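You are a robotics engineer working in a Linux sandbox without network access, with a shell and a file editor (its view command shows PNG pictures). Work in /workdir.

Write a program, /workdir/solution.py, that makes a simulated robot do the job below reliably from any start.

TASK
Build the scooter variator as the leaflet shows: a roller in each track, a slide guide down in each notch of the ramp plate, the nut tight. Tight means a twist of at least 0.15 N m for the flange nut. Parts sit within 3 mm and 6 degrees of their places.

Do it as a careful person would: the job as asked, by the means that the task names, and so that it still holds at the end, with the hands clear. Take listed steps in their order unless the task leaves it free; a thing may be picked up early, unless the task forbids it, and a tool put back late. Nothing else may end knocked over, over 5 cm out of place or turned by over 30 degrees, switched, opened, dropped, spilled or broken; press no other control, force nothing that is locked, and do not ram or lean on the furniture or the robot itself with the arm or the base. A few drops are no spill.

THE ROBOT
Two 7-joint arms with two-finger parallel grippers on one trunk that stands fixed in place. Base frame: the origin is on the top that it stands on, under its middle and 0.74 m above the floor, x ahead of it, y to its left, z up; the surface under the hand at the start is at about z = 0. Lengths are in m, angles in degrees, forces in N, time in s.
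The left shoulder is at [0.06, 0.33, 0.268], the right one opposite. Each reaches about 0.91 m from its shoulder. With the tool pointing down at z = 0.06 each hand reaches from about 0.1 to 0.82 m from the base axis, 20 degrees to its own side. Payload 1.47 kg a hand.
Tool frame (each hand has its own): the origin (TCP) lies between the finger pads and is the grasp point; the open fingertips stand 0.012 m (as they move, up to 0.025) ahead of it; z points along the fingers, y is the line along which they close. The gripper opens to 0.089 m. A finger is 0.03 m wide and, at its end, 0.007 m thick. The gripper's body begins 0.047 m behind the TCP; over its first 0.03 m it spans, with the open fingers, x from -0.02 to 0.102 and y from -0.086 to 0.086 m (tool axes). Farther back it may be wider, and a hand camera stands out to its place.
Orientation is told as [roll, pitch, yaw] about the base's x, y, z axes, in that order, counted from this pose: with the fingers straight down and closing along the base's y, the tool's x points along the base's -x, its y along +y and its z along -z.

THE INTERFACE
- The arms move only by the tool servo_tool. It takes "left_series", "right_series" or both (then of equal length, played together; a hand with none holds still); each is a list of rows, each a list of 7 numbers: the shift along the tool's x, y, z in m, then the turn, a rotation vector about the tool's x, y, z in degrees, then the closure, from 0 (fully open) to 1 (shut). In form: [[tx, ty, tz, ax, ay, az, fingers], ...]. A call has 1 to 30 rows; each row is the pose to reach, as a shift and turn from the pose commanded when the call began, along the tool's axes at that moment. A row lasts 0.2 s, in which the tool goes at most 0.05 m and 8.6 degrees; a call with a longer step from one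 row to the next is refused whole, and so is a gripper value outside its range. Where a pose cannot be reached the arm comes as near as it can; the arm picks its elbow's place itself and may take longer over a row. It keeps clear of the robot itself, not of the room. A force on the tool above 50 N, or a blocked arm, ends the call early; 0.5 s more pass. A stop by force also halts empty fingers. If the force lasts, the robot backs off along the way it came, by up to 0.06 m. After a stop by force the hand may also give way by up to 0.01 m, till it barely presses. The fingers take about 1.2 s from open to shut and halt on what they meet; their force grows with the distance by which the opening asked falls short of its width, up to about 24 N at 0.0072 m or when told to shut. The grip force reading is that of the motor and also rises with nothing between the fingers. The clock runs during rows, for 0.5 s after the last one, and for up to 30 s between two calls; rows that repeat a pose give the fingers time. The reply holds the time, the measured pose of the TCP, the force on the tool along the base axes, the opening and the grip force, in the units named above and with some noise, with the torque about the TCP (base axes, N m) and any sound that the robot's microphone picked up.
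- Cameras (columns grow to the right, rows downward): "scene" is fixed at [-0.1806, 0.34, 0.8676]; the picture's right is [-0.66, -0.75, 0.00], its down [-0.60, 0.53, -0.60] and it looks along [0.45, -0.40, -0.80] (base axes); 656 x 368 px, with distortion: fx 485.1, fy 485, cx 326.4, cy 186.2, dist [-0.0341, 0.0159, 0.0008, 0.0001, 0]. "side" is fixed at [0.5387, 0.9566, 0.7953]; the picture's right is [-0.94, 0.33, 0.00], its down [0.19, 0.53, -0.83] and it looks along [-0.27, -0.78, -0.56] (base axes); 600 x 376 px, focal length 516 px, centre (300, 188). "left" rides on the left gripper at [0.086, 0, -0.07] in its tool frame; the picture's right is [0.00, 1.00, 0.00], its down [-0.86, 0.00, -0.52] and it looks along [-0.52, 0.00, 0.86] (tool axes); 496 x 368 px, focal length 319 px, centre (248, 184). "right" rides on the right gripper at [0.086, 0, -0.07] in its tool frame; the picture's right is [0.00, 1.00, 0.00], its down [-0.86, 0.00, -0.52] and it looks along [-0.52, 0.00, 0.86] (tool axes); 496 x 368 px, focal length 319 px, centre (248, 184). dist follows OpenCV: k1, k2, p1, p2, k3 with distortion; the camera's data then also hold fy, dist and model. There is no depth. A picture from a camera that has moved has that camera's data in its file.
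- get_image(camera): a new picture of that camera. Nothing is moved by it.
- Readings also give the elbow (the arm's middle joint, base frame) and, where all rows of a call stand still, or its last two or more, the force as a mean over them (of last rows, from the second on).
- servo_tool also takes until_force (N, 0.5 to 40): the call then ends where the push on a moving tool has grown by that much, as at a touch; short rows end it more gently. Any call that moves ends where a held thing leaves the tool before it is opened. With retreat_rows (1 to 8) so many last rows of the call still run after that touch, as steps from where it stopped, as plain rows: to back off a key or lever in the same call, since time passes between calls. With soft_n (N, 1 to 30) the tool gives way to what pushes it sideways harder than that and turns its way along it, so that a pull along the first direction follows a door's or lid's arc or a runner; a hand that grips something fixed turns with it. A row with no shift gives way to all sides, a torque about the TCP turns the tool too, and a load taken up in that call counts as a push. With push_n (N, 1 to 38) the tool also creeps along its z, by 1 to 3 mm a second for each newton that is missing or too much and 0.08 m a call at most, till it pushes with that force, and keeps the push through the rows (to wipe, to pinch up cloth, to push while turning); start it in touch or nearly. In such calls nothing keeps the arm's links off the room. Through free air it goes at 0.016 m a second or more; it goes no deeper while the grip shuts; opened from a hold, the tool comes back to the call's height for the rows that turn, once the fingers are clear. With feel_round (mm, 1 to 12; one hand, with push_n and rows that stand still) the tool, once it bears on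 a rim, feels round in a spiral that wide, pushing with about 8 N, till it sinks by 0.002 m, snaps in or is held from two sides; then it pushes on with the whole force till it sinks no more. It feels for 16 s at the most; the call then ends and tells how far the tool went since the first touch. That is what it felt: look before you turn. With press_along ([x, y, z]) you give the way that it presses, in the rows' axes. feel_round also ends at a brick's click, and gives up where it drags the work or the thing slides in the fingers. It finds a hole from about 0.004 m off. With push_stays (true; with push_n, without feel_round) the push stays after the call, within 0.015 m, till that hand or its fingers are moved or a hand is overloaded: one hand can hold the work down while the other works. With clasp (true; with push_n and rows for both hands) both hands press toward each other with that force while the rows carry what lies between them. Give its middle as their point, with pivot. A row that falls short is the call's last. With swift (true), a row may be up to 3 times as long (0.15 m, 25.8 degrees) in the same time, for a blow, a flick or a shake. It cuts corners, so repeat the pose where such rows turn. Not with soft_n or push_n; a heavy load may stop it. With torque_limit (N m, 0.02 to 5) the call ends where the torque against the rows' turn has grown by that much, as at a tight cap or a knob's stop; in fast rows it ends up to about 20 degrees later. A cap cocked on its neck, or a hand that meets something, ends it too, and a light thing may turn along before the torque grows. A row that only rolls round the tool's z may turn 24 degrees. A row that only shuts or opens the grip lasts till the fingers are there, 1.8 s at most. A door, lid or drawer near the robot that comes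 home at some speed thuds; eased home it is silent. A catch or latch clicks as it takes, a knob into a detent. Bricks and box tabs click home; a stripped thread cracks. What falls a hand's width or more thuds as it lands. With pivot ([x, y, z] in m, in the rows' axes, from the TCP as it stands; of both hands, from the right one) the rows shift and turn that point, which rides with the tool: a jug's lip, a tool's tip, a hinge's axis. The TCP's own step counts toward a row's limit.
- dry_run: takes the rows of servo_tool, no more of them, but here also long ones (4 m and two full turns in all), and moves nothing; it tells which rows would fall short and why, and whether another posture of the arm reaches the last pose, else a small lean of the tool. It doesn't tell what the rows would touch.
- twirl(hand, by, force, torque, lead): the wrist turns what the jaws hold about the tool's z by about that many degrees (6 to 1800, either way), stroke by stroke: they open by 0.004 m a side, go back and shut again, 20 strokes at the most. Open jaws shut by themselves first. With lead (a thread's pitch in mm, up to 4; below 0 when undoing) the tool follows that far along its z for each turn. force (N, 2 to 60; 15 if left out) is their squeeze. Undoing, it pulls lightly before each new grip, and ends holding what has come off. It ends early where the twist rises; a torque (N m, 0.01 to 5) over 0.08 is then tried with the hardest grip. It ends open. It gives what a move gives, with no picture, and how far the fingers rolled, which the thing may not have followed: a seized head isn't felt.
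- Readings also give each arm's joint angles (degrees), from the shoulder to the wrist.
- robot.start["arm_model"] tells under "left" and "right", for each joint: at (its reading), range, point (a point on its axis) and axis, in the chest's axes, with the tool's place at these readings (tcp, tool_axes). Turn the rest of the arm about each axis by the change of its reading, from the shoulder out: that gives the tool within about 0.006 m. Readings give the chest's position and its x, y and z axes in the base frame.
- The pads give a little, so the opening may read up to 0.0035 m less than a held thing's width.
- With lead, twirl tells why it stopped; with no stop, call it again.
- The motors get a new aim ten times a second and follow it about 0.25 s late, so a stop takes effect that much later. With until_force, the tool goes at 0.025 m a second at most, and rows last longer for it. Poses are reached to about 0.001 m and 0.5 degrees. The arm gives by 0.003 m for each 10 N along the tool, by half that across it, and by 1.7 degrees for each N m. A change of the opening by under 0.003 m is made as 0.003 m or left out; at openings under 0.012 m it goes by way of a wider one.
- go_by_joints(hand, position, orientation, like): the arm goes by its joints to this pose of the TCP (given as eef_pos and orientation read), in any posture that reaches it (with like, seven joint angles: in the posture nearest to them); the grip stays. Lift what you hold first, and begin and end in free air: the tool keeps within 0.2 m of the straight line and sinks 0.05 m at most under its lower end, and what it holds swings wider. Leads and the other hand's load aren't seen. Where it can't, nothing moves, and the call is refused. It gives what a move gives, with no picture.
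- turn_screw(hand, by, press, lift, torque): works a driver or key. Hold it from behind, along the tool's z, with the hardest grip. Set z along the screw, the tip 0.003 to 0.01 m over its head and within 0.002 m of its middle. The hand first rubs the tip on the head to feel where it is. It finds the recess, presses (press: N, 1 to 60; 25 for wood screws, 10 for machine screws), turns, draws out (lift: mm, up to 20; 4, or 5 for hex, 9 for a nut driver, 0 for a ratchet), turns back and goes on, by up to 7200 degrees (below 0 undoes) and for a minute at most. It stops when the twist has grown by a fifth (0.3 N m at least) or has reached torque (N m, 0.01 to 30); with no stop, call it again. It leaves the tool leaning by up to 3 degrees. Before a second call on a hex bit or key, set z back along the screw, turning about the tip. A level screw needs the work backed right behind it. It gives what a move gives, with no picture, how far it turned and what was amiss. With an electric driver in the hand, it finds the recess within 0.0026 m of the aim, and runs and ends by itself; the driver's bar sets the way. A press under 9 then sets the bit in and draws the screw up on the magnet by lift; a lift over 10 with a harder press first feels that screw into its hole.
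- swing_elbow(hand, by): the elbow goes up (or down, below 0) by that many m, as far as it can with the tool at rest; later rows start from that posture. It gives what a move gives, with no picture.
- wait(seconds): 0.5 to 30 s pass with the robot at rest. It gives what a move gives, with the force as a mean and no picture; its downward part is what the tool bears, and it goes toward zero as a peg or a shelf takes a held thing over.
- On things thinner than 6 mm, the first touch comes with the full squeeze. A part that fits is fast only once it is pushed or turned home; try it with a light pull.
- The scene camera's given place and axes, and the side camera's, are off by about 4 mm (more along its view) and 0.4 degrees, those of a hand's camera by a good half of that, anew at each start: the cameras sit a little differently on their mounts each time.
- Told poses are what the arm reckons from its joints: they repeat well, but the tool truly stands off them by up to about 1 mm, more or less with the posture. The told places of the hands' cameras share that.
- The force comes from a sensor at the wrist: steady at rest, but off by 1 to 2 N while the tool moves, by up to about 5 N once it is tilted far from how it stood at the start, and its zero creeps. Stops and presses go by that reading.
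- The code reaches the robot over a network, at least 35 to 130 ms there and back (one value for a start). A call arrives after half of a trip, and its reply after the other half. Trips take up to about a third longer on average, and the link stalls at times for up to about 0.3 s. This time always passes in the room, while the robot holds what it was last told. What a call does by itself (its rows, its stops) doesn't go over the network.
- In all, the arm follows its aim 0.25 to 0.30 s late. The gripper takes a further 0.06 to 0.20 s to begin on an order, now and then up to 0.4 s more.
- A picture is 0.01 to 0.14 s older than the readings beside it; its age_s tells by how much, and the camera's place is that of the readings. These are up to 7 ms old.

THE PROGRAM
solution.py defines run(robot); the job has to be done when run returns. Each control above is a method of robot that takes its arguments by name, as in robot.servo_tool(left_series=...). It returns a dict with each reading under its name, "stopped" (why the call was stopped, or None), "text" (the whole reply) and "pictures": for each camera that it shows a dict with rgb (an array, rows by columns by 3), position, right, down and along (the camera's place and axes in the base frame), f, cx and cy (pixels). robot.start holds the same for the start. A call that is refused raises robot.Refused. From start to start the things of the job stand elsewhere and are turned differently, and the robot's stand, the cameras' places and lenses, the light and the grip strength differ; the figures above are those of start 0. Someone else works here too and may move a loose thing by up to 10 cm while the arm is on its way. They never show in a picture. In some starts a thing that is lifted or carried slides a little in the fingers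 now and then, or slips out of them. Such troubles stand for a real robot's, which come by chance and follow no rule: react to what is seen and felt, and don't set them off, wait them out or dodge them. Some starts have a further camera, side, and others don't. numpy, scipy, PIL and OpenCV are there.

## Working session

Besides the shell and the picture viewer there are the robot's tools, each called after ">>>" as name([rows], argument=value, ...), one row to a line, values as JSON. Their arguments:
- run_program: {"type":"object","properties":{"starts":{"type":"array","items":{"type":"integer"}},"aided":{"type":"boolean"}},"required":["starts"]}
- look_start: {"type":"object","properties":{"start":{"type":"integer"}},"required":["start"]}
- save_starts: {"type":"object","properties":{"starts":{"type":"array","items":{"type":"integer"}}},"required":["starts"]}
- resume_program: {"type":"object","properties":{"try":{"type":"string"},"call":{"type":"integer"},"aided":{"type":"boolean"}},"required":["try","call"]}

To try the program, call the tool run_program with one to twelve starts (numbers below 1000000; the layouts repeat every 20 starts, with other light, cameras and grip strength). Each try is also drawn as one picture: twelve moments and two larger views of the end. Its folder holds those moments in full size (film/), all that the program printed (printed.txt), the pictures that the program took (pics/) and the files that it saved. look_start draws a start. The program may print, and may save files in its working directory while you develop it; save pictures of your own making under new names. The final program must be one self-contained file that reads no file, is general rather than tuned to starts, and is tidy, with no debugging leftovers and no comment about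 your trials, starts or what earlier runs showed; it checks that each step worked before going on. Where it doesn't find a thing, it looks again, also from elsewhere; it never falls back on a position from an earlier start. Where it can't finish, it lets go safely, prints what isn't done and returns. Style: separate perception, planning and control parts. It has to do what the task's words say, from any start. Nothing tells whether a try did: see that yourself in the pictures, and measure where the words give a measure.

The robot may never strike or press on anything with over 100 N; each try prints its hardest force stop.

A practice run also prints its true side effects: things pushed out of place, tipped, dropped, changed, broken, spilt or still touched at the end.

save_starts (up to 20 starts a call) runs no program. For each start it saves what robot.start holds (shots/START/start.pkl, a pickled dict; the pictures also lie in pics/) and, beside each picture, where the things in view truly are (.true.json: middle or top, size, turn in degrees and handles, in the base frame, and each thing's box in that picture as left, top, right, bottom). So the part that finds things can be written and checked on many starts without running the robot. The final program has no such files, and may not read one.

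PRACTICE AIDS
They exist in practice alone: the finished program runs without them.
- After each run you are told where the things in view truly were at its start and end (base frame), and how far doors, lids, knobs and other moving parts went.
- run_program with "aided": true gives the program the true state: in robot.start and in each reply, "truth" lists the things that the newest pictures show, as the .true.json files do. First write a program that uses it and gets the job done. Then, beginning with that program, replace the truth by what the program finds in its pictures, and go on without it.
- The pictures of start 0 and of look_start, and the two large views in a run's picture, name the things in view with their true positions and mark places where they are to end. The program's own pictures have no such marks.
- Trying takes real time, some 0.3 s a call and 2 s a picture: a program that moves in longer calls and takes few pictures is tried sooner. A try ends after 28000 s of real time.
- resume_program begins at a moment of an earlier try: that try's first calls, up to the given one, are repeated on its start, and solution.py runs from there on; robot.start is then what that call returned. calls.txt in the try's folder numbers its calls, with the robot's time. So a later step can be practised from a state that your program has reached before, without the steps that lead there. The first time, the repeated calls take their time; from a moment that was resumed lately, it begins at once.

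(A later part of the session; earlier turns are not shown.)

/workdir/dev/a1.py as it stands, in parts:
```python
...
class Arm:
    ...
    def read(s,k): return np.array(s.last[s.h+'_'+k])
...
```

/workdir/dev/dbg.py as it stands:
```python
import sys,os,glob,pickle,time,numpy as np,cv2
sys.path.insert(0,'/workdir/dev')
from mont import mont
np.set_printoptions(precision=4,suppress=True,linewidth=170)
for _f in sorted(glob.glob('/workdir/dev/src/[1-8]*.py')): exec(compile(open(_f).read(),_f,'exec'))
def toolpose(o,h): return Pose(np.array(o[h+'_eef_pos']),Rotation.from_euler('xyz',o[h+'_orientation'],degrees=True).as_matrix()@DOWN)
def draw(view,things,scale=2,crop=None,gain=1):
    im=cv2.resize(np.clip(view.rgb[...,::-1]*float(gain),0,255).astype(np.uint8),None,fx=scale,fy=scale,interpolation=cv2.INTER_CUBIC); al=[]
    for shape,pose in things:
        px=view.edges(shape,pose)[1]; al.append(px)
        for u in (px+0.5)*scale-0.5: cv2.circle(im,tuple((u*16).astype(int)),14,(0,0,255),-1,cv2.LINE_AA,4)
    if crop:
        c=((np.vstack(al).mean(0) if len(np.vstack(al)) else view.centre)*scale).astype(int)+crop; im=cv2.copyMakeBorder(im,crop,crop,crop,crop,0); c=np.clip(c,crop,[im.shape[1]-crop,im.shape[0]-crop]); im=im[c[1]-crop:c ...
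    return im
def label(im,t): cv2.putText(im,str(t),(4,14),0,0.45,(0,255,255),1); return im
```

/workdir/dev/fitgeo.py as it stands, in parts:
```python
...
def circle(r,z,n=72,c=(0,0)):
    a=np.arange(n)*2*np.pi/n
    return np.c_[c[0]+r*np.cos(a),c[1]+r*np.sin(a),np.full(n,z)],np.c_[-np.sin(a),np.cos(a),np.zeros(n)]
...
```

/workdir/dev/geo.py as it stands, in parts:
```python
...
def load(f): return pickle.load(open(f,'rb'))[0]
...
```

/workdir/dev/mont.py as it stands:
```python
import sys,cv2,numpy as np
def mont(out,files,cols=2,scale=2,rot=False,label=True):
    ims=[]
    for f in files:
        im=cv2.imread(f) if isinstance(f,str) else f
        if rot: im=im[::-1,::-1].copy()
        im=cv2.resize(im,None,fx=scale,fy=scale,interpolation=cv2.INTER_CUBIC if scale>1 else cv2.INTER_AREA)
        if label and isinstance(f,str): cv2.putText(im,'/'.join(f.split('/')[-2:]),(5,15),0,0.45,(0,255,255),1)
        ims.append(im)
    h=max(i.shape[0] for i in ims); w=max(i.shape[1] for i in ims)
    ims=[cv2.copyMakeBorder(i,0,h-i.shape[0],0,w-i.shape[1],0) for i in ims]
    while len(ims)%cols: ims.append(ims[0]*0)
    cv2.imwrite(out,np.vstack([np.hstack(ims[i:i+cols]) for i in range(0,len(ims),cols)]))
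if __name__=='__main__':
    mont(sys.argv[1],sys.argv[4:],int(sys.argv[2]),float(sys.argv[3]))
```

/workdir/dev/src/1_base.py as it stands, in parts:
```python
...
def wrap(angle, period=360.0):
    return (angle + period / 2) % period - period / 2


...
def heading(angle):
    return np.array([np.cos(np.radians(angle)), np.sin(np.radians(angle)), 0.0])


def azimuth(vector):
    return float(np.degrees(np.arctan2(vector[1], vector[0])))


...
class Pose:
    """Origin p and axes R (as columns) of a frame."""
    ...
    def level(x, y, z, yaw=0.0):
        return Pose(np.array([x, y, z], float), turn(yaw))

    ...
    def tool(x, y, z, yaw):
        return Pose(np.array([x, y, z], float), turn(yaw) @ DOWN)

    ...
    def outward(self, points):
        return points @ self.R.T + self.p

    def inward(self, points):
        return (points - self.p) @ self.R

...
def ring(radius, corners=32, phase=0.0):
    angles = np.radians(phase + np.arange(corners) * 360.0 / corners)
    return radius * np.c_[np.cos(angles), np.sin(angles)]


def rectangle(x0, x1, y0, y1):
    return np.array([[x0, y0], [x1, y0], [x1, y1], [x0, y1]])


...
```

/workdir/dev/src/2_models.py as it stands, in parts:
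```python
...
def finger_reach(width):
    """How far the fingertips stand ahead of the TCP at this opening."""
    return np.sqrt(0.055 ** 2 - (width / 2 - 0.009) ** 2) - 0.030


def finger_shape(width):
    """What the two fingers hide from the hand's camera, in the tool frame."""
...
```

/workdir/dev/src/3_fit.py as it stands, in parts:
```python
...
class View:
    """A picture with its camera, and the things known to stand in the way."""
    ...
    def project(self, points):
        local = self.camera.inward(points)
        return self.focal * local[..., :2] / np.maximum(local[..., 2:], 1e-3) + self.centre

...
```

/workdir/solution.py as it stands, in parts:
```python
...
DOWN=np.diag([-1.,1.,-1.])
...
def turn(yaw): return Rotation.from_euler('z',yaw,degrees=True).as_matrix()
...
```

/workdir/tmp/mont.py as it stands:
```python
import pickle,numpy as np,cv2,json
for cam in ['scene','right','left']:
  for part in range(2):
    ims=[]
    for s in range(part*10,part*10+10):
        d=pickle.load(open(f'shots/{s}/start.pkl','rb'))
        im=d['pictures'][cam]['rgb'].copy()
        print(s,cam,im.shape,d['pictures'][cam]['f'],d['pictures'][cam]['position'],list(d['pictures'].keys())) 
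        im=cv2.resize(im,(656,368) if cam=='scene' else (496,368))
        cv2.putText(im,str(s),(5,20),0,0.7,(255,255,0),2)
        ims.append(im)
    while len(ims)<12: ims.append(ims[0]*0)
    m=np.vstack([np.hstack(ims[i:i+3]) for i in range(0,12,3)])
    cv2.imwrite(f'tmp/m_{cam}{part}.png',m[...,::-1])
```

View /workdir/tmp/a.png

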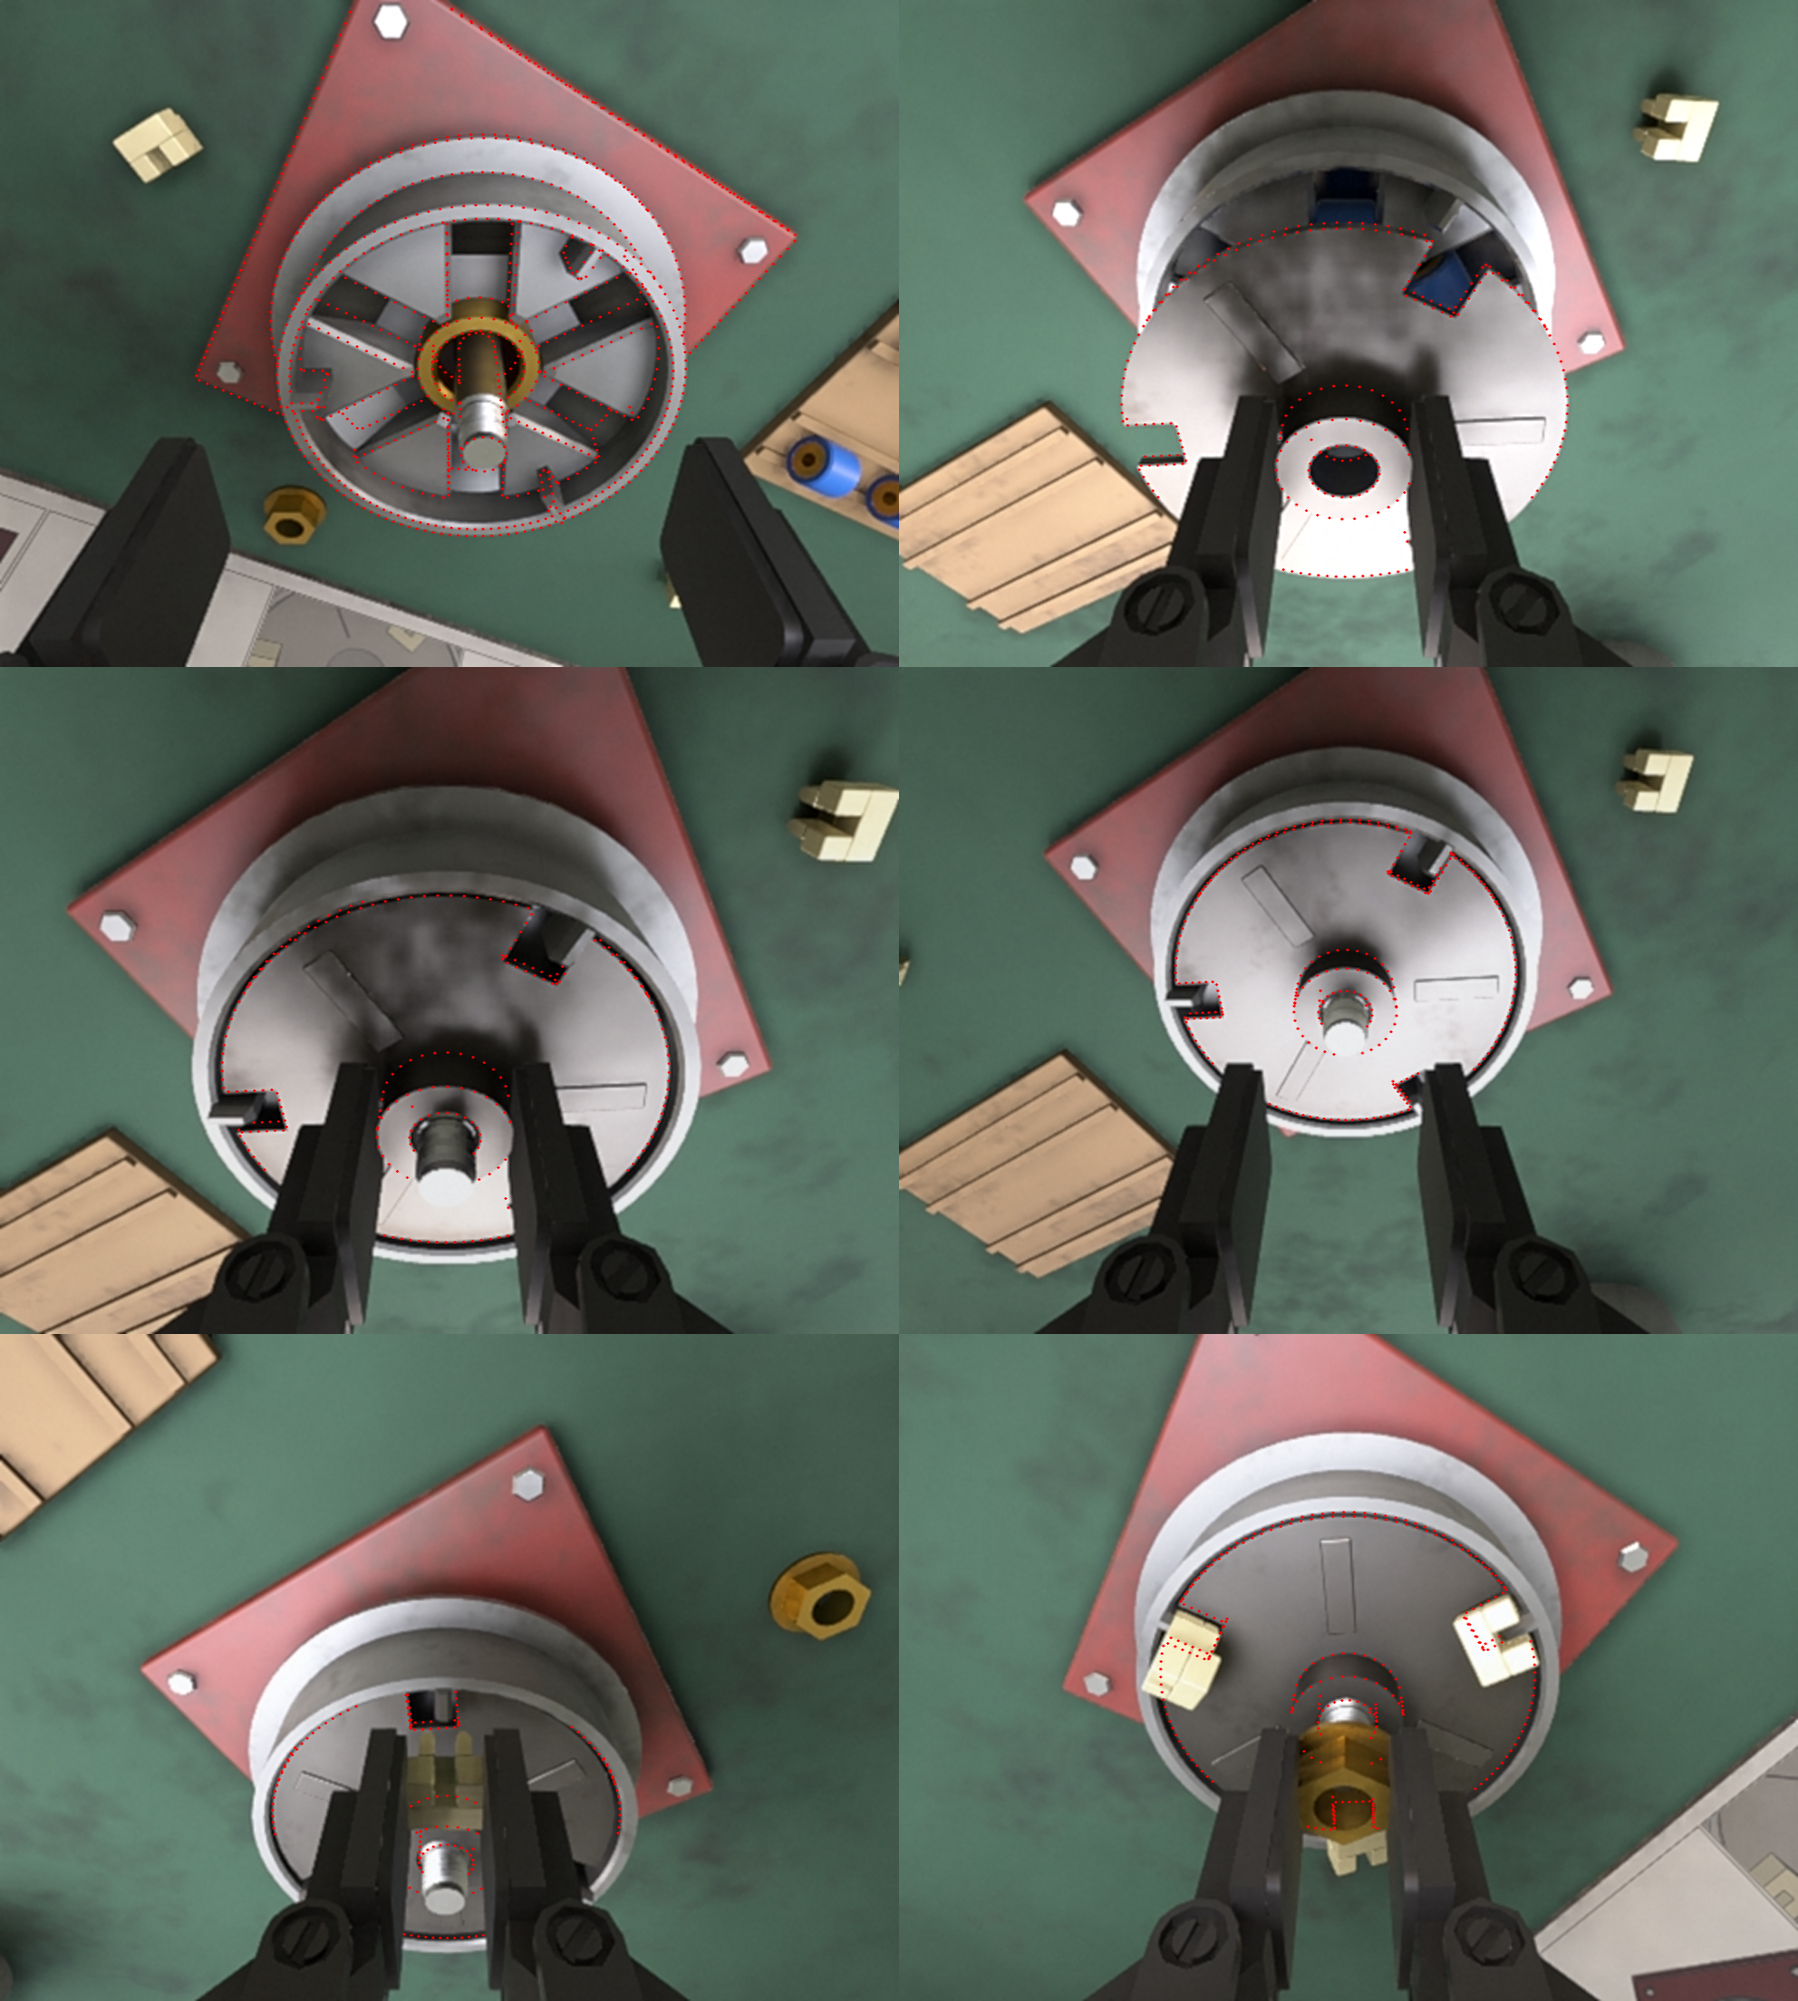

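```bash
cd /workdir; cat > dev/src/6_plan.py <<'E'


# ======================================================================================
# Planning
# ======================================================================================

class Chain:
    """Kinematics of one arm, from the model that the robot tells at the start."""

    def __init__(self, start, hand):
        model, chest = start["arm_model"][hand], np.array(start["chest axes"])
        self.at = np.array(model["at"])
        self.low, self.high = np.array(model["range"]).T
        self.points = np.array(model["point"] + [model["tcp"]]) @ chest + start["chest position"]
        axes = np.array(model["axis"]) @ chest
        self.axes = axes / np.linalg.norm(axes, axis=1, keepdims=True)
        self.tool = Rotation.from_matrix((np.array(model["tool_axes"]) @ chest).T).as_matrix()
        self.shoulder = self.points[0]

    def forward(self, joints):
        """For rows of joint angles: the seven joints' points and the TCP, the joints' axes, the tool's axes."""
        joints = np.atleast_2d(joints)
        R = np.tile(np.eye(3), (len(joints), 1, 1))
        points, axes = [np.tile(self.shoulder, (len(joints), 1))], []
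        for j in range(7):
            axes.append(R @ self.axes[j])
            R = R @ Rotation.from_rotvec(np.outer(joints[:, j] - self.at[j], self.axes[j]), degrees=True).as_matrix()
            points.append(points[-1] + R @ (self.points[j + 1] - self.points[j]))
        return np.stack(points, 1), np.stack(axes, 1), R @ self.tool

    def pose(self, joints):
        points, _, R = self.forward(joints)
        return Pose(points[0, 7], R[0])

    def solve(self, pose, wrist=0.0):
        """Elbow-up joint angles for a tool pose with joint 5 at the angle wrist, or None."""
        swing = azimuth(pose.p - self.shoulder) * np.sign(self.axes[0, 2])
        joints, free = np.array([swing, -10, 0, 140, wrist, -30 if wrist else 50, 0]), [0, 1, 2, 3, 5, 6]
        for count in range(40):
            points, axes, R = (a[0] for a in self.forward(joints))
            error = np.r_[pose.p - points[7], 0.2 * Rotation.from_matrix(pose.R @ R.T).as_rotvec()]
            if np.abs(error).max() < 1e-4:
                return joints if self.allows(joints) else None
            if count == 0:
                joints[6] = np.degrees(error[3:] @ axes[6] / 0.2)
                continue
            slopes = np.c_[np.cross(axes, points[7] - points[:7]), 0.2 * axes][free]
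            step = np.degrees(np.linalg.solve(slopes @ slopes.T + 1e-4 * np.eye(6), slopes @ error))
            joints[free] += step / max(1, np.abs(step).max() / 15)
            joints[6] = wrap(joints[6])
        return None

    def allows(self, joints):
        return bool(np.all((joints > self.low + 3) & (joints < self.high - 3)))

    def balls(self, joints):
        """Centres (rows, n, 3) and radii of balls that cover the links."""
        points, axes, R = self.forward(joints)
        shoulder, elbow, wrist, tcp = points[:, 0], points[:, 3], points[:, 4], points[:, 7]
        centres = [shoulder + (elbow - shoulder) * t for t in (0.0, 0.35, 0.7)] + [elbow]
        centres += [elbow + (wrist - elbow) * t for t in (0.3, 0.6, 1.0)]
        centres += [tcp - R[:, :, 2] * z for z in (0.25, 0.18)]
        return np.stack(centres, 1), np.array([0.12, 0.09, 0.09, 0.11, 0.09, 0.075, 0.075, 0.055, 0.05])


def hand_balls(width):
    """Balls (x, y, z, radius in the tool frame) that cover the hand at this opening, with a margin."""
    tip, y = finger_reach(width), width / 2
    half = [(x, y + 0.0035, tip - z, 0.005) for x in np.linspace(-0.0125, 0.0125, 5) for z in (0.005, 0.013, 0.024)]
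    half += [(x, y + 0.008, tip - z, 0.007) for x in (-0.003, 0.003) for z in (0.015, 0.026)]
    half += [(0, y + 0.016, tip - 0.054, 0.024), (0, y + 0.034, tip - 0.078, 0.03), (0, 0.03, -0.105, 0.045)]
    half = np.array(half)
    rest = [(0.086, 0, -0.078, 0.034), (0.055, 0, -0.10, 0.025), (-0.04, 0, -0.135, 0.045), (0, 0, -0.15, 0.05)]
    return np.vstack([half, half * [1, -1, 1, 1], rest])
E
cat > tmp/t7.py <<'E'
exec(open('dev/dbg.py').read())
ims=[]
for s,cam in ((1,'scene'),(2,'scene'),(4,'scene'),(5,'scene'),(9,'scene'),(0,'side'),(6,'side'),(12,'side')):
    st=pickle.load(open(f'shots/{s}/start.pkl','rb')); v=View(st['pictures'][cam]); im=cv2.resize(v.rgb[...,::-1],None,fx=1.5,fy=1.5)
    for h in ('left','right'):
        C=Chain(st,h); q=np.array(st[h+'_joint angles']); c,r=C.balls(q); hb=hand_balls(0.089)
        for p,rr,col in [(a,b,(0,0,255)) for a,b in zip(c[0],r)]+[(a,b,(255,255,0)) for a,b in zip(C.pose(q).outward(hb[:,:3]),hb[:,3])]:
            d=v.camera.inward(p)[2]
            if d>0.1: cv2.circle(im,tuple((v.project(p)*1.5).astype(int)),int(rr/d*v.focal*1.5),col,1)
    for z in np.arange(0,0.9,0.05):
        cv2.circle(im,tuple((v.project(np.array([0,0,z]))*1.5).astype(int)),2,(0,255,0),-1)
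    for z in (0,0.1):
        for p in ring(0.06,24): cv2.circle(im,tuple((v.project(np.r_[p,z])*1.5).astype(int)),1,(0,255,0),-1)
    ims.append(im)
mont('tmp/a.png',ims,2,1)
E
python3 tmp/t7.py
```

```text
(no output)
```

View /workdir/tmp/a.png

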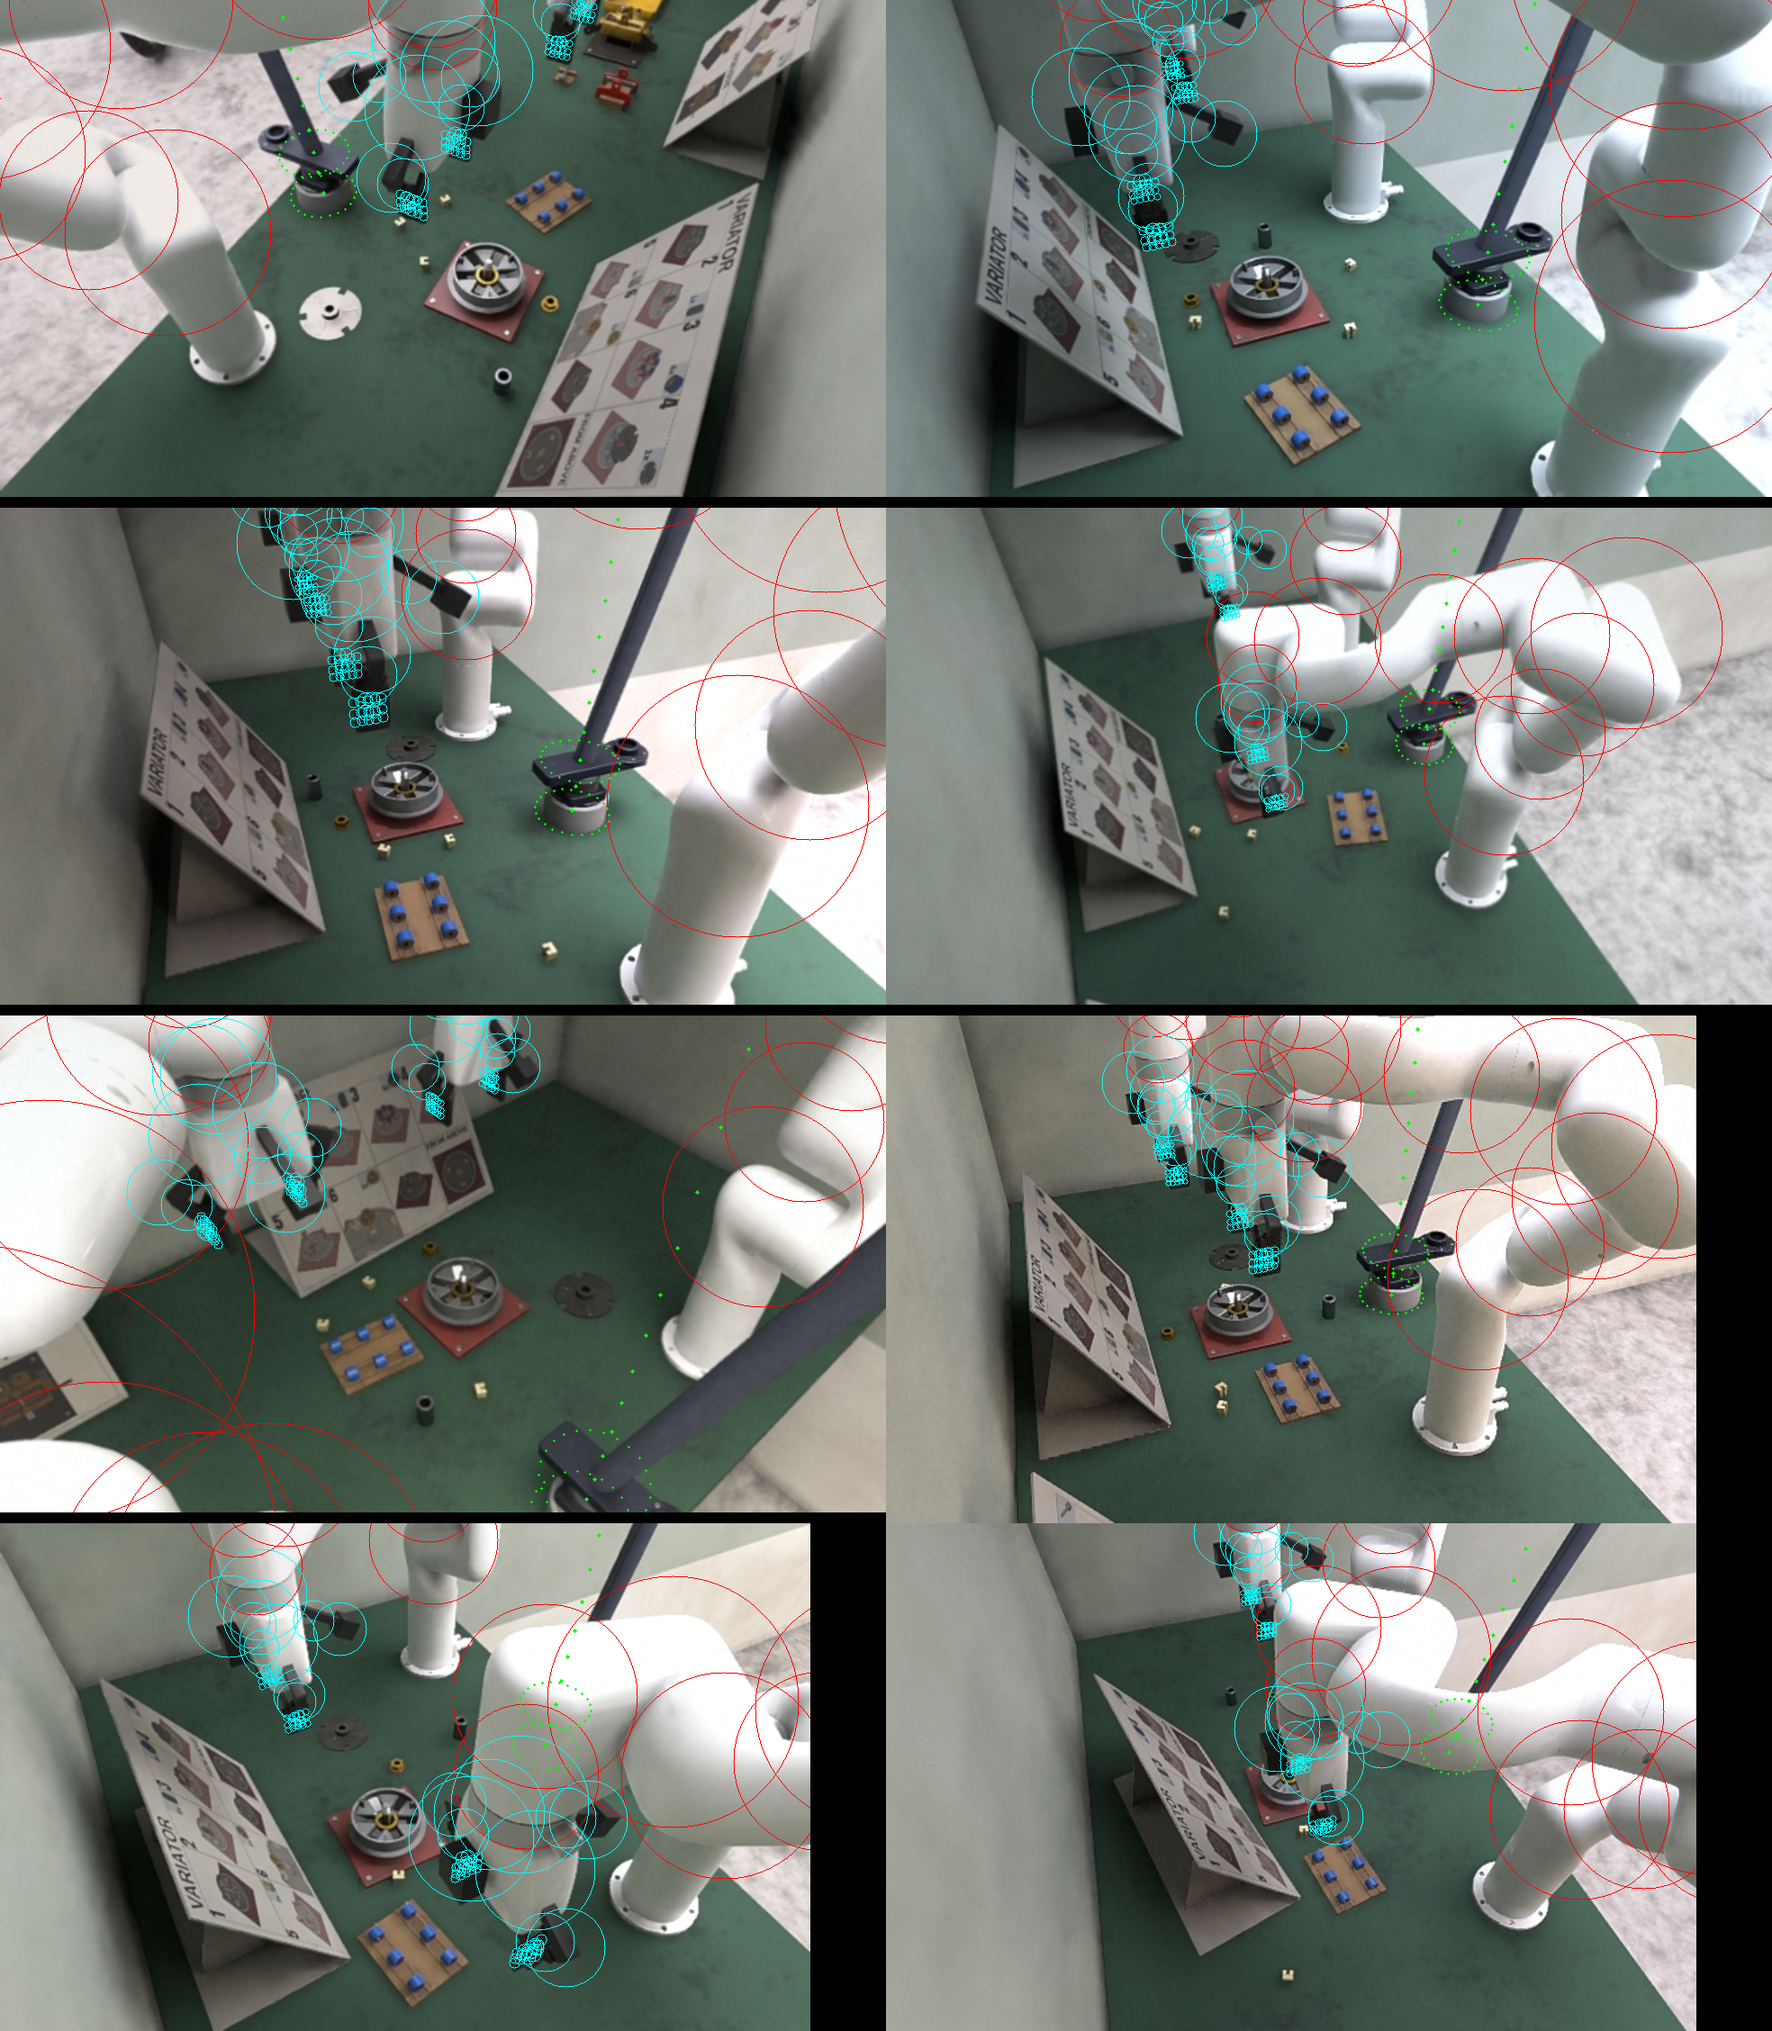

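```bash
cd /workdir; python3 - <<'E'
s=open('dev/src/6_plan.py').read()
s=s.replace("np.array([0.12, 0.09, 0.09, 0.11, 0.09, 0.075, 0.075, 0.055, 0.05])","np.array([0.12, 0.09, 0.09, 0.11, 0.09, 0.09, 0.10, 0.055, 0.05])")
s+='''

def block(outline, top):
    """A convex upright obstacle as rows of (outward normal, offset); the outline runs anticlockwise."""
    sides = np.roll(outline, -1, 0) - outline
    normals = sides[:, ::-1] * [1, -1] / np.linalg.norm(sides, axis=1, keepdims=True)
    return np.vstack([np.c_[normals, np.zeros(len(sides)), (normals * outline).sum(1)], [0, 0, 1, top]])


def post(centre, radius, top):
    return block(ring(radius * 1.035, 12) + centre[:2], top)


def placed(outline, pose):
    return outline @ turn(pose.yaw)[:2, :2].T + pose.p[:2]


def gap(obstacles, centres, radii):
    """The least distance between the balls and the obstacles; below 0 where they overlap."""
    planes = np.vstack(obstacles)
    firsts = np.cumsum([0] + [len(o) for o in obstacles[:-1]])
    distances = np.maximum.reduceat(centres @ planes[:, :3].T - planes[:, 3], firsts, axis=-1)
    return float((distances.min(-1) - radii).min())


MAST = [post(np.zeros(2), 0.055, 0.08), block(rectangle(-0.09, 0.075, -0.03, 0.03), 0.125),
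        block(rectangle(-0.2, 0.015, -0.02, 0.02), 1.0)]


class Planner:
    """Finds postures and joint routes for one arm that keep clear of the room and of the other arm."""

    WRISTS = (0.0, 165.0, -165.0)  # the turned-over wrist reaches close to the arm's own foot

    def __init__(self, chain, obstacles, other_arm):
        self.chain, self.obstacles, self.other_arm = chain, obstacles, other_arm
        self.side = np.sign(chain.shoulder[1])
        self.own_foot = [post(chain.shoulder, 0.065, 0.015), post(chain.shoulder, 0.05, 0.33)]

    def clearance(self, joints, balls):
        """Least distance to anything, over rows of joint angles, with these balls round the hand."""
        points, _, R = self.chain.forward(joints)
        links, link_radii = self.chain.balls(joints)
        hand = points[:, 7:] + balls[:, :3] @ R.transpose(0, 2, 1)
        obstacles, (others, other_radii) = self.obstacles(), self.other_arm()
        centres, radii = np.concatenate([links, hand], 1), np.r_[link_radii, balls[:, 3]]
        between = np.linalg.norm(centres[:, :, None] - others, axis=-1) - radii[:, None] - other_radii
        return min(gap(obstacles, links[:, 1:], link_radii[1:]), gap(obstacles + self.own_foot, hand, balls[:, 3]),
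                   float(between.min()))

    def posture(self, poses, balls):
        """(clearance, joint angles at each pose) in the best of the wrist postures that reach them all."""
        best = (-np.inf, None)
        for wrist in self.WRISTS:
            joints = [self.chain.solve(poses[0], wrist)]
            joints += [self.chain.solve(pose, wrist) for pose in poses[1:] if joints[0] is not None]
            if all(q is not None for q in joints) and np.ptp([q[6] for q in joints]) < 90:
                joints = np.array(joints)
                between = np.vstack([np.linspace(a, b, 5) for a, b in zip(joints, np.vstack([joints[1:], joints[-1:]]))])
                best = max(best, (self.clearance(between, balls), joints), key=lambda option: option[0])
                if wrist == 0:
                    break
        return best

    def route(self, start, goal, balls):
        """Joint angles to go through from start to goal, by the first way that is clear."""
        wanted = min(0.01, self.clearance(start, balls), self.clearance(goal, balls)) - 0.002
        best = (-np.inf, None)
        for stops in self._ways(start, goal):
            path = [start] + stops + [goal]
            samples = np.vstack([np.linspace(a, b, 2 + int(np.max(np.abs(b - a) / [2, 2, 4, 2, 6, 4, 8])))
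                                 for a, b in zip(path, path[1:])])
            clear = self.clearance(samples, balls)
            if clear >= wanted:
                return path[1:]
            best = max(best, (clear, path[1:]), key=lambda option: option[0])
        return best[1] if best[0] > min(wanted, 0) - 0.005 else None

    def _ways(self, start, goal):
        yield []
        ends = [(q, min(self.WRISTS, key=lambda wrist: abs(wrist - q[4]))) for q in (start, goal)]
        poses = [self.chain.pose(q) for q in (start, goal)]
        hubs = [[pose.p + UP * rise for pose in poses] for rise in (0.04, 0.1)]
        for z, radius, angle in itertools.product((0.17, 0.28), (0.29, 0.35), (45, 20, 65, 0)):
            hub = self.chain.shoulder * [1, 1, 0] + radius * heading(-self.side * angle) + UP * z
            hubs.append([hub, hub])
        for points in hubs:
            stops = []
            for point, (end, wrist) in zip(points, ends):
                facing = azimuth(point - self.chain.shoulder) + (0 if wrist else 180)
                stops.append(self.chain.solve(Pose.tool(*point, facing), wrist))
                if stops[-1] is not None:
                    stops[-1][6] = end[6]
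            if all(q is not None for q in stops):
                yield stops
'''
open('dev/src/6_plan.py','w').write(s)
E
cat > dev/src/7_arm.py <<'E'


# ======================================================================================
# Control
# ======================================================================================

FULL_OPENING = 0.089


class Setback(Exception):
    """A step did not work out, and may be tried again."""


class Arm:
    """One arm with its gripper and its camera."""

    def __init__(self, robot, hand, obstacles):
        self.robot, self.hand, self.reading = robot, hand, robot.start
        self.chain = Chain(robot.start, hand)
        self.planner = Planner(self.chain, obstacles, lambda: self.partner.balls())
        self.partner, self.mount, self.load = None, Pose.level(0, 0, 0), np.zeros((0, 4))
        self.aim, self.opening = self.pose, FULL_OPENING

    def read(self, name):
        return np.array(self.reading[f"{self.hand}_{name}"], float)

    @property
    def pose(self):
        return Pose(self.read("eef_pos"), turn(self.read("orientation"), "xyz") @ DOWN)

    @property
    def joints(self):
        return self.read("joint angles")

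    @property
    def width(self):
        return float(self.read("gripper_width"))

    def hand_balls(self):
        return np.vstack([hand_balls(self.width), self.load])

    def balls(self):
        (links,), radii = self.chain.balls(self.joints)
        hand = self.hand_balls()
        return np.vstack([links, self.pose.outward(hand[:, :3])]), np.r_[radii, hand[:, 3]]

    def look(self):
        picture = self.robot.get_image(camera=self.hand)["pictures"][self.hand]
        return View(picture, self.mount, [(finger_shape(self.width), self.pose)])

    def travel(self, pose, joints=None):
        """Goes through free air to the pose, by the joints, so that the elbow stays up."""
        if joints is None:
            clear, found = self.planner.posture([pose], self.hand_balls())
            if clear < -0.005:
                raise Setback(f"the {self.hand} hand has no room at {pose.p.round(2)}")
            joints = found[0]
        route = self.planner.route(self.joints, joints, self.hand_balls())
        if route is None:
            raise Setback(f"the {self.hand} arm has no free way to {pose.p.round(2)}")
        for stop in route:
            legs = 1 + int(abs(stop[4] - self.joints[4]) // 20) * (abs(stop[4] - self.joints[4]) > 60)
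            for between in np.linspace(self.joints, stop, legs + 1)[1:-1]:
                self._go(between)
            self._go(stop, pose if stop is route[-1] else None)

    def _go(self, joints, pose=None, splits=3):
        pose = pose or self.chain.pose(joints)
        try:
            self.reading = self.robot.go_by_joints(
                hand=self.hand, position=pose.p.tolist(), like=joints.tolist(),
                orientation=Rotation.from_matrix(pose.R @ DOWN).as_euler("xyz", degrees=True).tolist())
        except self.robot.Refused as refusal:
            if not splits:
                raise Setback(f"the {self.hand} arm cannot go on: {refusal}") from None
            self._go((self.joints + joints) / 2, None, splits - 1)
            self._go(joints, pose, splits - 1)
            return
        self.aim = pose
        if self.reading["stopped"]:
            self.aim = self.pose
            raise Setback(self.reading["stopped"])

    def move(self, pose, step=0.03, **guards):
        """Goes straight to the pose.  Returns why it stopped early, or None."""
        shift = self.aim.inward(pose.p)
        twist = Rotation.from_matrix(self.aim.R.T @ pose.R).as_rotvec(degrees=True)
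        count = int(np.clip(np.ceil(max(np.linalg.norm(shift) / step, np.linalg.norm(twist) / 8)), 1, 29))
        rows = [[*(shift * i / count).tolist(), *(twist * i / count).tolist(), self._closure()]
                for i in (*range(1, count + 1), count)]
        self.reading = self.robot.servo_tool(**{f"{self.hand}_series": rows}, **guards)
        if guards.keys() - {"until_force"} or self.reading["stopped"] and self.pose.inward(pose.p) @ shift < -1e-6:
            self.aim = self.pose
        elif self.reading["stopped"]:
            done = self.aim.inward(self.pose.p) @ shift / max(shift @ shift, 1e-12)
            self.aim = self.aim @ Pose(shift * done, Rotation.from_rotvec(twist * done, degrees=True).as_matrix())
        else:
            self.aim = pose
        return self.reading["stopped"]

    def _closure(self):
        return float(np.clip(1 - self.opening / FULL_OPENING, 0, 1))

    def fingers(self, opening):
        """Sets the opening; 0 grips."""
        if opening != self.opening:
            self.opening = opening
            self.reading = self.robot.servo_tool(**{f"{self.hand}_series": [[0.0] * 6 + [self._closure()]]})
E
cat > dev/shim.py <<'E'


# ---- development only ----
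import pickle as _pickle, time as _time
class Logged:
    def __init__(s,robot): s.r=robot; s.start=robot.start; s.Refused=robot.Refused; s.last=robot.start; s.n=0; s.f=open('log.txt','w'); s.tag=''; s.calls=0
    def __getattr__(s,name):
        def call(**kw):
            s.calls+=1
            try: o=getattr(s.r,name)(**kw)
            except s.r.Refused as e:
                s.f.write(f'{s.calls} {name} REFUSED {e} {kw}\n'); s.f.flush(); raise
            if name=='get_image':
                s.n+=1; c=kw['camera']; P=dict(o['pictures'][c]); P['rgb']=cv2.imencode('.png',P['rgb'])[1]
                _pickle.dump(dict(P=P,cam=c,tag=s.tag,truth=o.get('truth'),reading={k:v for k,v in s.last.items() if k not in('pictures','text')}),open(f'v{s.n:03d}.pkl','wb'))
                s.f.write(f'{s.calls} picture {s.n} {c} {s.tag}\n')
            elif name!='dry_run':
                s.last=o; h=kw.get('hand') or ('left' if 'left_series' in kw else 'right')
                extra={k:v for k,v in kw.items() if k not in('hand','like','position','orientation') and 'series' not in k}
                s.f.write(f"{s.calls} t={o['t']} {name[:5]} {h[0]} {o[h+'_eef_pos']} {o[h+'_orientation']} F{o[h+'_wrist_force']} w={o[h+'_gripper_width']} J{np.round(o[h+'_joint angles']).astype(int).tolist()} {extra or ''} {o.get('fingers rolled','')} {o['stopped'] or ''}\n")
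            s.f.flush(); return o
        return call
E
cat > dev/c1.py <<'E'
def run(robot):
    robot=Logged(robot)
    obs=MAST+[np.array([[0,1,0,-0.53]]),np.array([[-0.809,0,0.588,-0.43*0.809],[0,0,1,0.27]]),post(np.array([0.33,0]),0.2,0.08)]
    L,R=[Arm(robot,h,lambda:obs) for h in('left','right')]; L.partner,R.partner=R,L
    V=[]; robot.tag='survey'
    for A,s in ((L,1),(R,-1)):
        A.travel(Pose.tool(0.33,0.36*s,0.32,-90*s))
    for A in (L,R): V.append(A.look())
    robot.get_image(camera='scene')
    for A,s in ((L,1),(R,-1)):
        A.travel(Pose.tool(0.28,0.13*s,0.32,0)); V.append(A.look())
        A.travel(Pose.tool(0.33,0.32*s,0.32,90*s)); V.append(A.look())
    xs=np.arange(0.15,0.5,0.004); ys=np.arange(-0.3,0.3,0.004)
    G=np.stack([*np.meshgrid(xs,ys,indexing='ij'),np.full((len(xs),len(ys)),0.008)],-1); acc=0
    for v in V:
        c=v.rgb.astype(np.float32); m=((c[...,0]>1.3*c[...,1])&(c[...,2]>0.85*c[...,1])).astype(np.float32)
        acc=acc+cv2.remap(m,v.project(G).astype(np.float32),None,cv2.INTER_LINEAR)
    acc=cv2.blur(np.minimum(acc,1),(37,37)); i=np.unravel_index(acc.argmax(),acc.shape); C=G[i]; print('pulley',C)
    obs[-1]=post(C,0.065,0.08)
    T=[t for t in robot.get_image(camera='scene')['truth']]
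    for k,P in robot.start['pictures'].items(): pass
    T={(t['name'],tuple(t['centre'])):t for t in T+robot.start['truth']}.values()
    for A,s in ((R,-1),(L,1)):
        robot.tag='calib'; az=azimuth(C-A.chain.shoulder)
        for a in (45,135,225,315): A.travel(Pose.tool(*C[:2],0.135,az+a)); A.look()
        A.fingers(0.032); n=0
        for t in T:
            if t['name'] in('steel sleeve','ramp plate','slide guide','flange nut','roller weight') and t['centre'][1]*s>0:
                if t['name']=='roller weight':
                    n+=1
                    if n>2: continue
                robot.tag='hover '+t['name']; z=t['foot_top_z'][1]+0.045
                opts=[]
                for a in np.random.permutation(np.arange(0,360,25)):
                    poses=[Pose.tool(*t['centre'][:2],zz,a) for zz in (0.14,z)]
                    c,q=A.planner.posture(poses,A.hand_balls())
                    if c>0: break
                else: print('no pose',t['name'],t['centre']); continue
                try:
                    A.travel(poses[0],q[0]); A.move(poses[1]); A.look(); A.move(poses[0])
                except Setback as e: print(t['name'],e)
        A.travel(Pose.tool(0.33,0.38*s,0.25,180))
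E
cat dev/src/[1-7]*.py dev/shim.py dev/c1.py > solution.py
```

```text
(no output)
```

>>> run_program(starts=[1,4], aided=true)

```text
start 1: the program ran to its end; ended at 119 s after 78 calls; force stops 0; side effects: none; picture: runs/012_start1/film.png
truly, at the start (base frame, m): steel sleeve middle [0.447, -0.207, 0.021], turned 37.0 degrees; roller weight middle [0.369, 0.221, 0.016], turned -24.0 degrees; roller weight middle [0.351, 0.181, 0.016], turned -24.0 degrees; roller weight middle [0.333, 0.141, 0.016], turned -24.0 degrees; roller weight middle [0.421, 0.198, 0.016], turned 156.0 degrees; roller weight middle [0.404, 0.158, 0.016], turned 156.0 degrees; roller weight middle [0.386, 0.118, 0.016], turned 156.0 degrees; ramp plate middle [0.156, -0.213, 0.007], turned 98.0 degrees; slide guide middle [0.165, -0.006, 0.009], turned 159.0 degrees; slide guide middle [0.244, -0.064, 0.009], turned 30.0 degrees; slide guide middle [0.21, 0.08, 0.009], turned 149.0 degrees; flange nut middle [0.458, -0.04, 0.006], turned -50.0 degrees; roller board middle [0.377, 0.169, 0.004], turned -114.0 degrees; leaflet middle [0.596, -0.14, 0.133], turned -90.0 degrees
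truly, at the end (base frame, m): steel sleeve middle [0.447, -0.207, 0.021], turned 37.0 degrees; roller weight middle [0.369, 0.221, 0.016], turned -24.0 degrees; roller weight middle [0.351, 0.181, 0.016], turned -24.0 degrees; roller weight middle [0.333, 0.141, 0.016], turned -24.0 degrees; roller weight middle [0.421, 0.198, 0.016], turned 156.0 degrees; roller weight middle [0.404, 0.158, 0.016], turned 156.0 degrees; roller weight middle [0.386, 0.118, 0.016], turned 156.0 degrees; ramp plate middle [0.156, -0.213, 0.007], turned 98.0 degrees; slide guide middle [0.165, -0.006, 0.009], turned 159.0 degrees; slide guide middle [0.244, -0.064, 0.009], turned 30.0 degrees; slide guide middle [0.21, 0.08, 0.009], turned 149.0 degrees; flange nut middle [0.458, -0.04, 0.006], turned -50.0 degrees; new brake pad middle [0.395, 0.506, 0.031], turned -90.0 degrees; pad pin middle [0.275, 0.546, 0.016], turned -88.0 degrees; pad stand middle [0.395, 0.53, 0.01], turned -90.0 degrees; new brake pad middle [0.395, 0.554, 0.031], turned 90.0 degrees
pulley [ 0.354 -0.06   0.008]
no pose flange nut [0.458, -0.04, 0.006]

start 4: the program ran to its end; ended at 143 s after 98 calls; force stops 0; side effects: none; picture: runs/012_start4/film.png
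truly, at the start (base frame, m): steel sleeve middle [0.394, -0.19, 0.021], turned -148.0 degrees; roller weight middle [0.282, 0.17, 0.016], turned -4.0 degrees; roller weight middle [0.278, 0.126, 0.016], turned -4.0 degrees; roller weight middle [0.275, 0.082, 0.016], turned -4.0 degrees; roller weight middle [0.339, 0.166, 0.016], turned 176.0 degrees; roller weight middle [0.336, 0.122, 0.016], turned 176.0 degrees; roller weight middle [0.332, 0.078, 0.016], turned 176.0 degrees; ramp plate middle [0.193, -0.283, 0.007], turned -77.0 degrees; slide guide middle [0.22, 0.005, 0.009], turned 177.0 degrees; slide guide middle [0.176, 0.239, 0.009], turned 0.0 degrees; slide guide middle [0.32, -0.007, 0.009], turned -131.0 degrees; flange nut middle [0.365, -0.1, 0.006], turned 16.0 degrees; leaflet middle [0.526, -0.098, 0.133], turned -90.0 degrees; roller board middle [0.307, 0.124, 0.004], turned -94.0 degrees
truly, at the end (base frame, m): steel sleeve middle [0.394, -0.19, 0.021], turned -148.0 degrees; roller weight middle [0.282, 0.17, 0.016], turned -4.0 degrees; roller weight middle [0.278, 0.126, 0.016], turned -4.0 degrees; roller weight middle [0.275, 0.082, 0.016], turned -4.0 degrees; roller weight middle [0.339, 0.166, 0.016], turned 176.0 degrees; roller weight middle [0.336, 0.122, 0.016], turned 176.0 degrees; roller weight middle [0.332, 0.078, 0.016], turned 176.0 degrees; ramp plate middle [0.193, -0.283, 0.007], turned -77.0 degrees; slide guide middle [0.22, 0.005, 0.009], turned 177.0 degrees; slide guide middle [0.176, 0.239, 0.009], turned 0.0 degrees; slide guide middle [0.32, -0.007, 0.009], turned -131.0 degrees; flange nut middle [0.365, -0.1, 0.006], turned 16.0 degrees; new brake pad middle [0.295, 0.456, 0.031], turned -90.0 degrees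; new brake pad middle [0.295, 0.504, 0.031], turned 90.0 degrees; pad stand middle [0.295, 0.48, 0.01], turned -90.0 degrees; pad pin middle [0.175, 0.496, 0.016], turned -88.0 degrees
pulley [ 0.258 -0.108  0.008]
```

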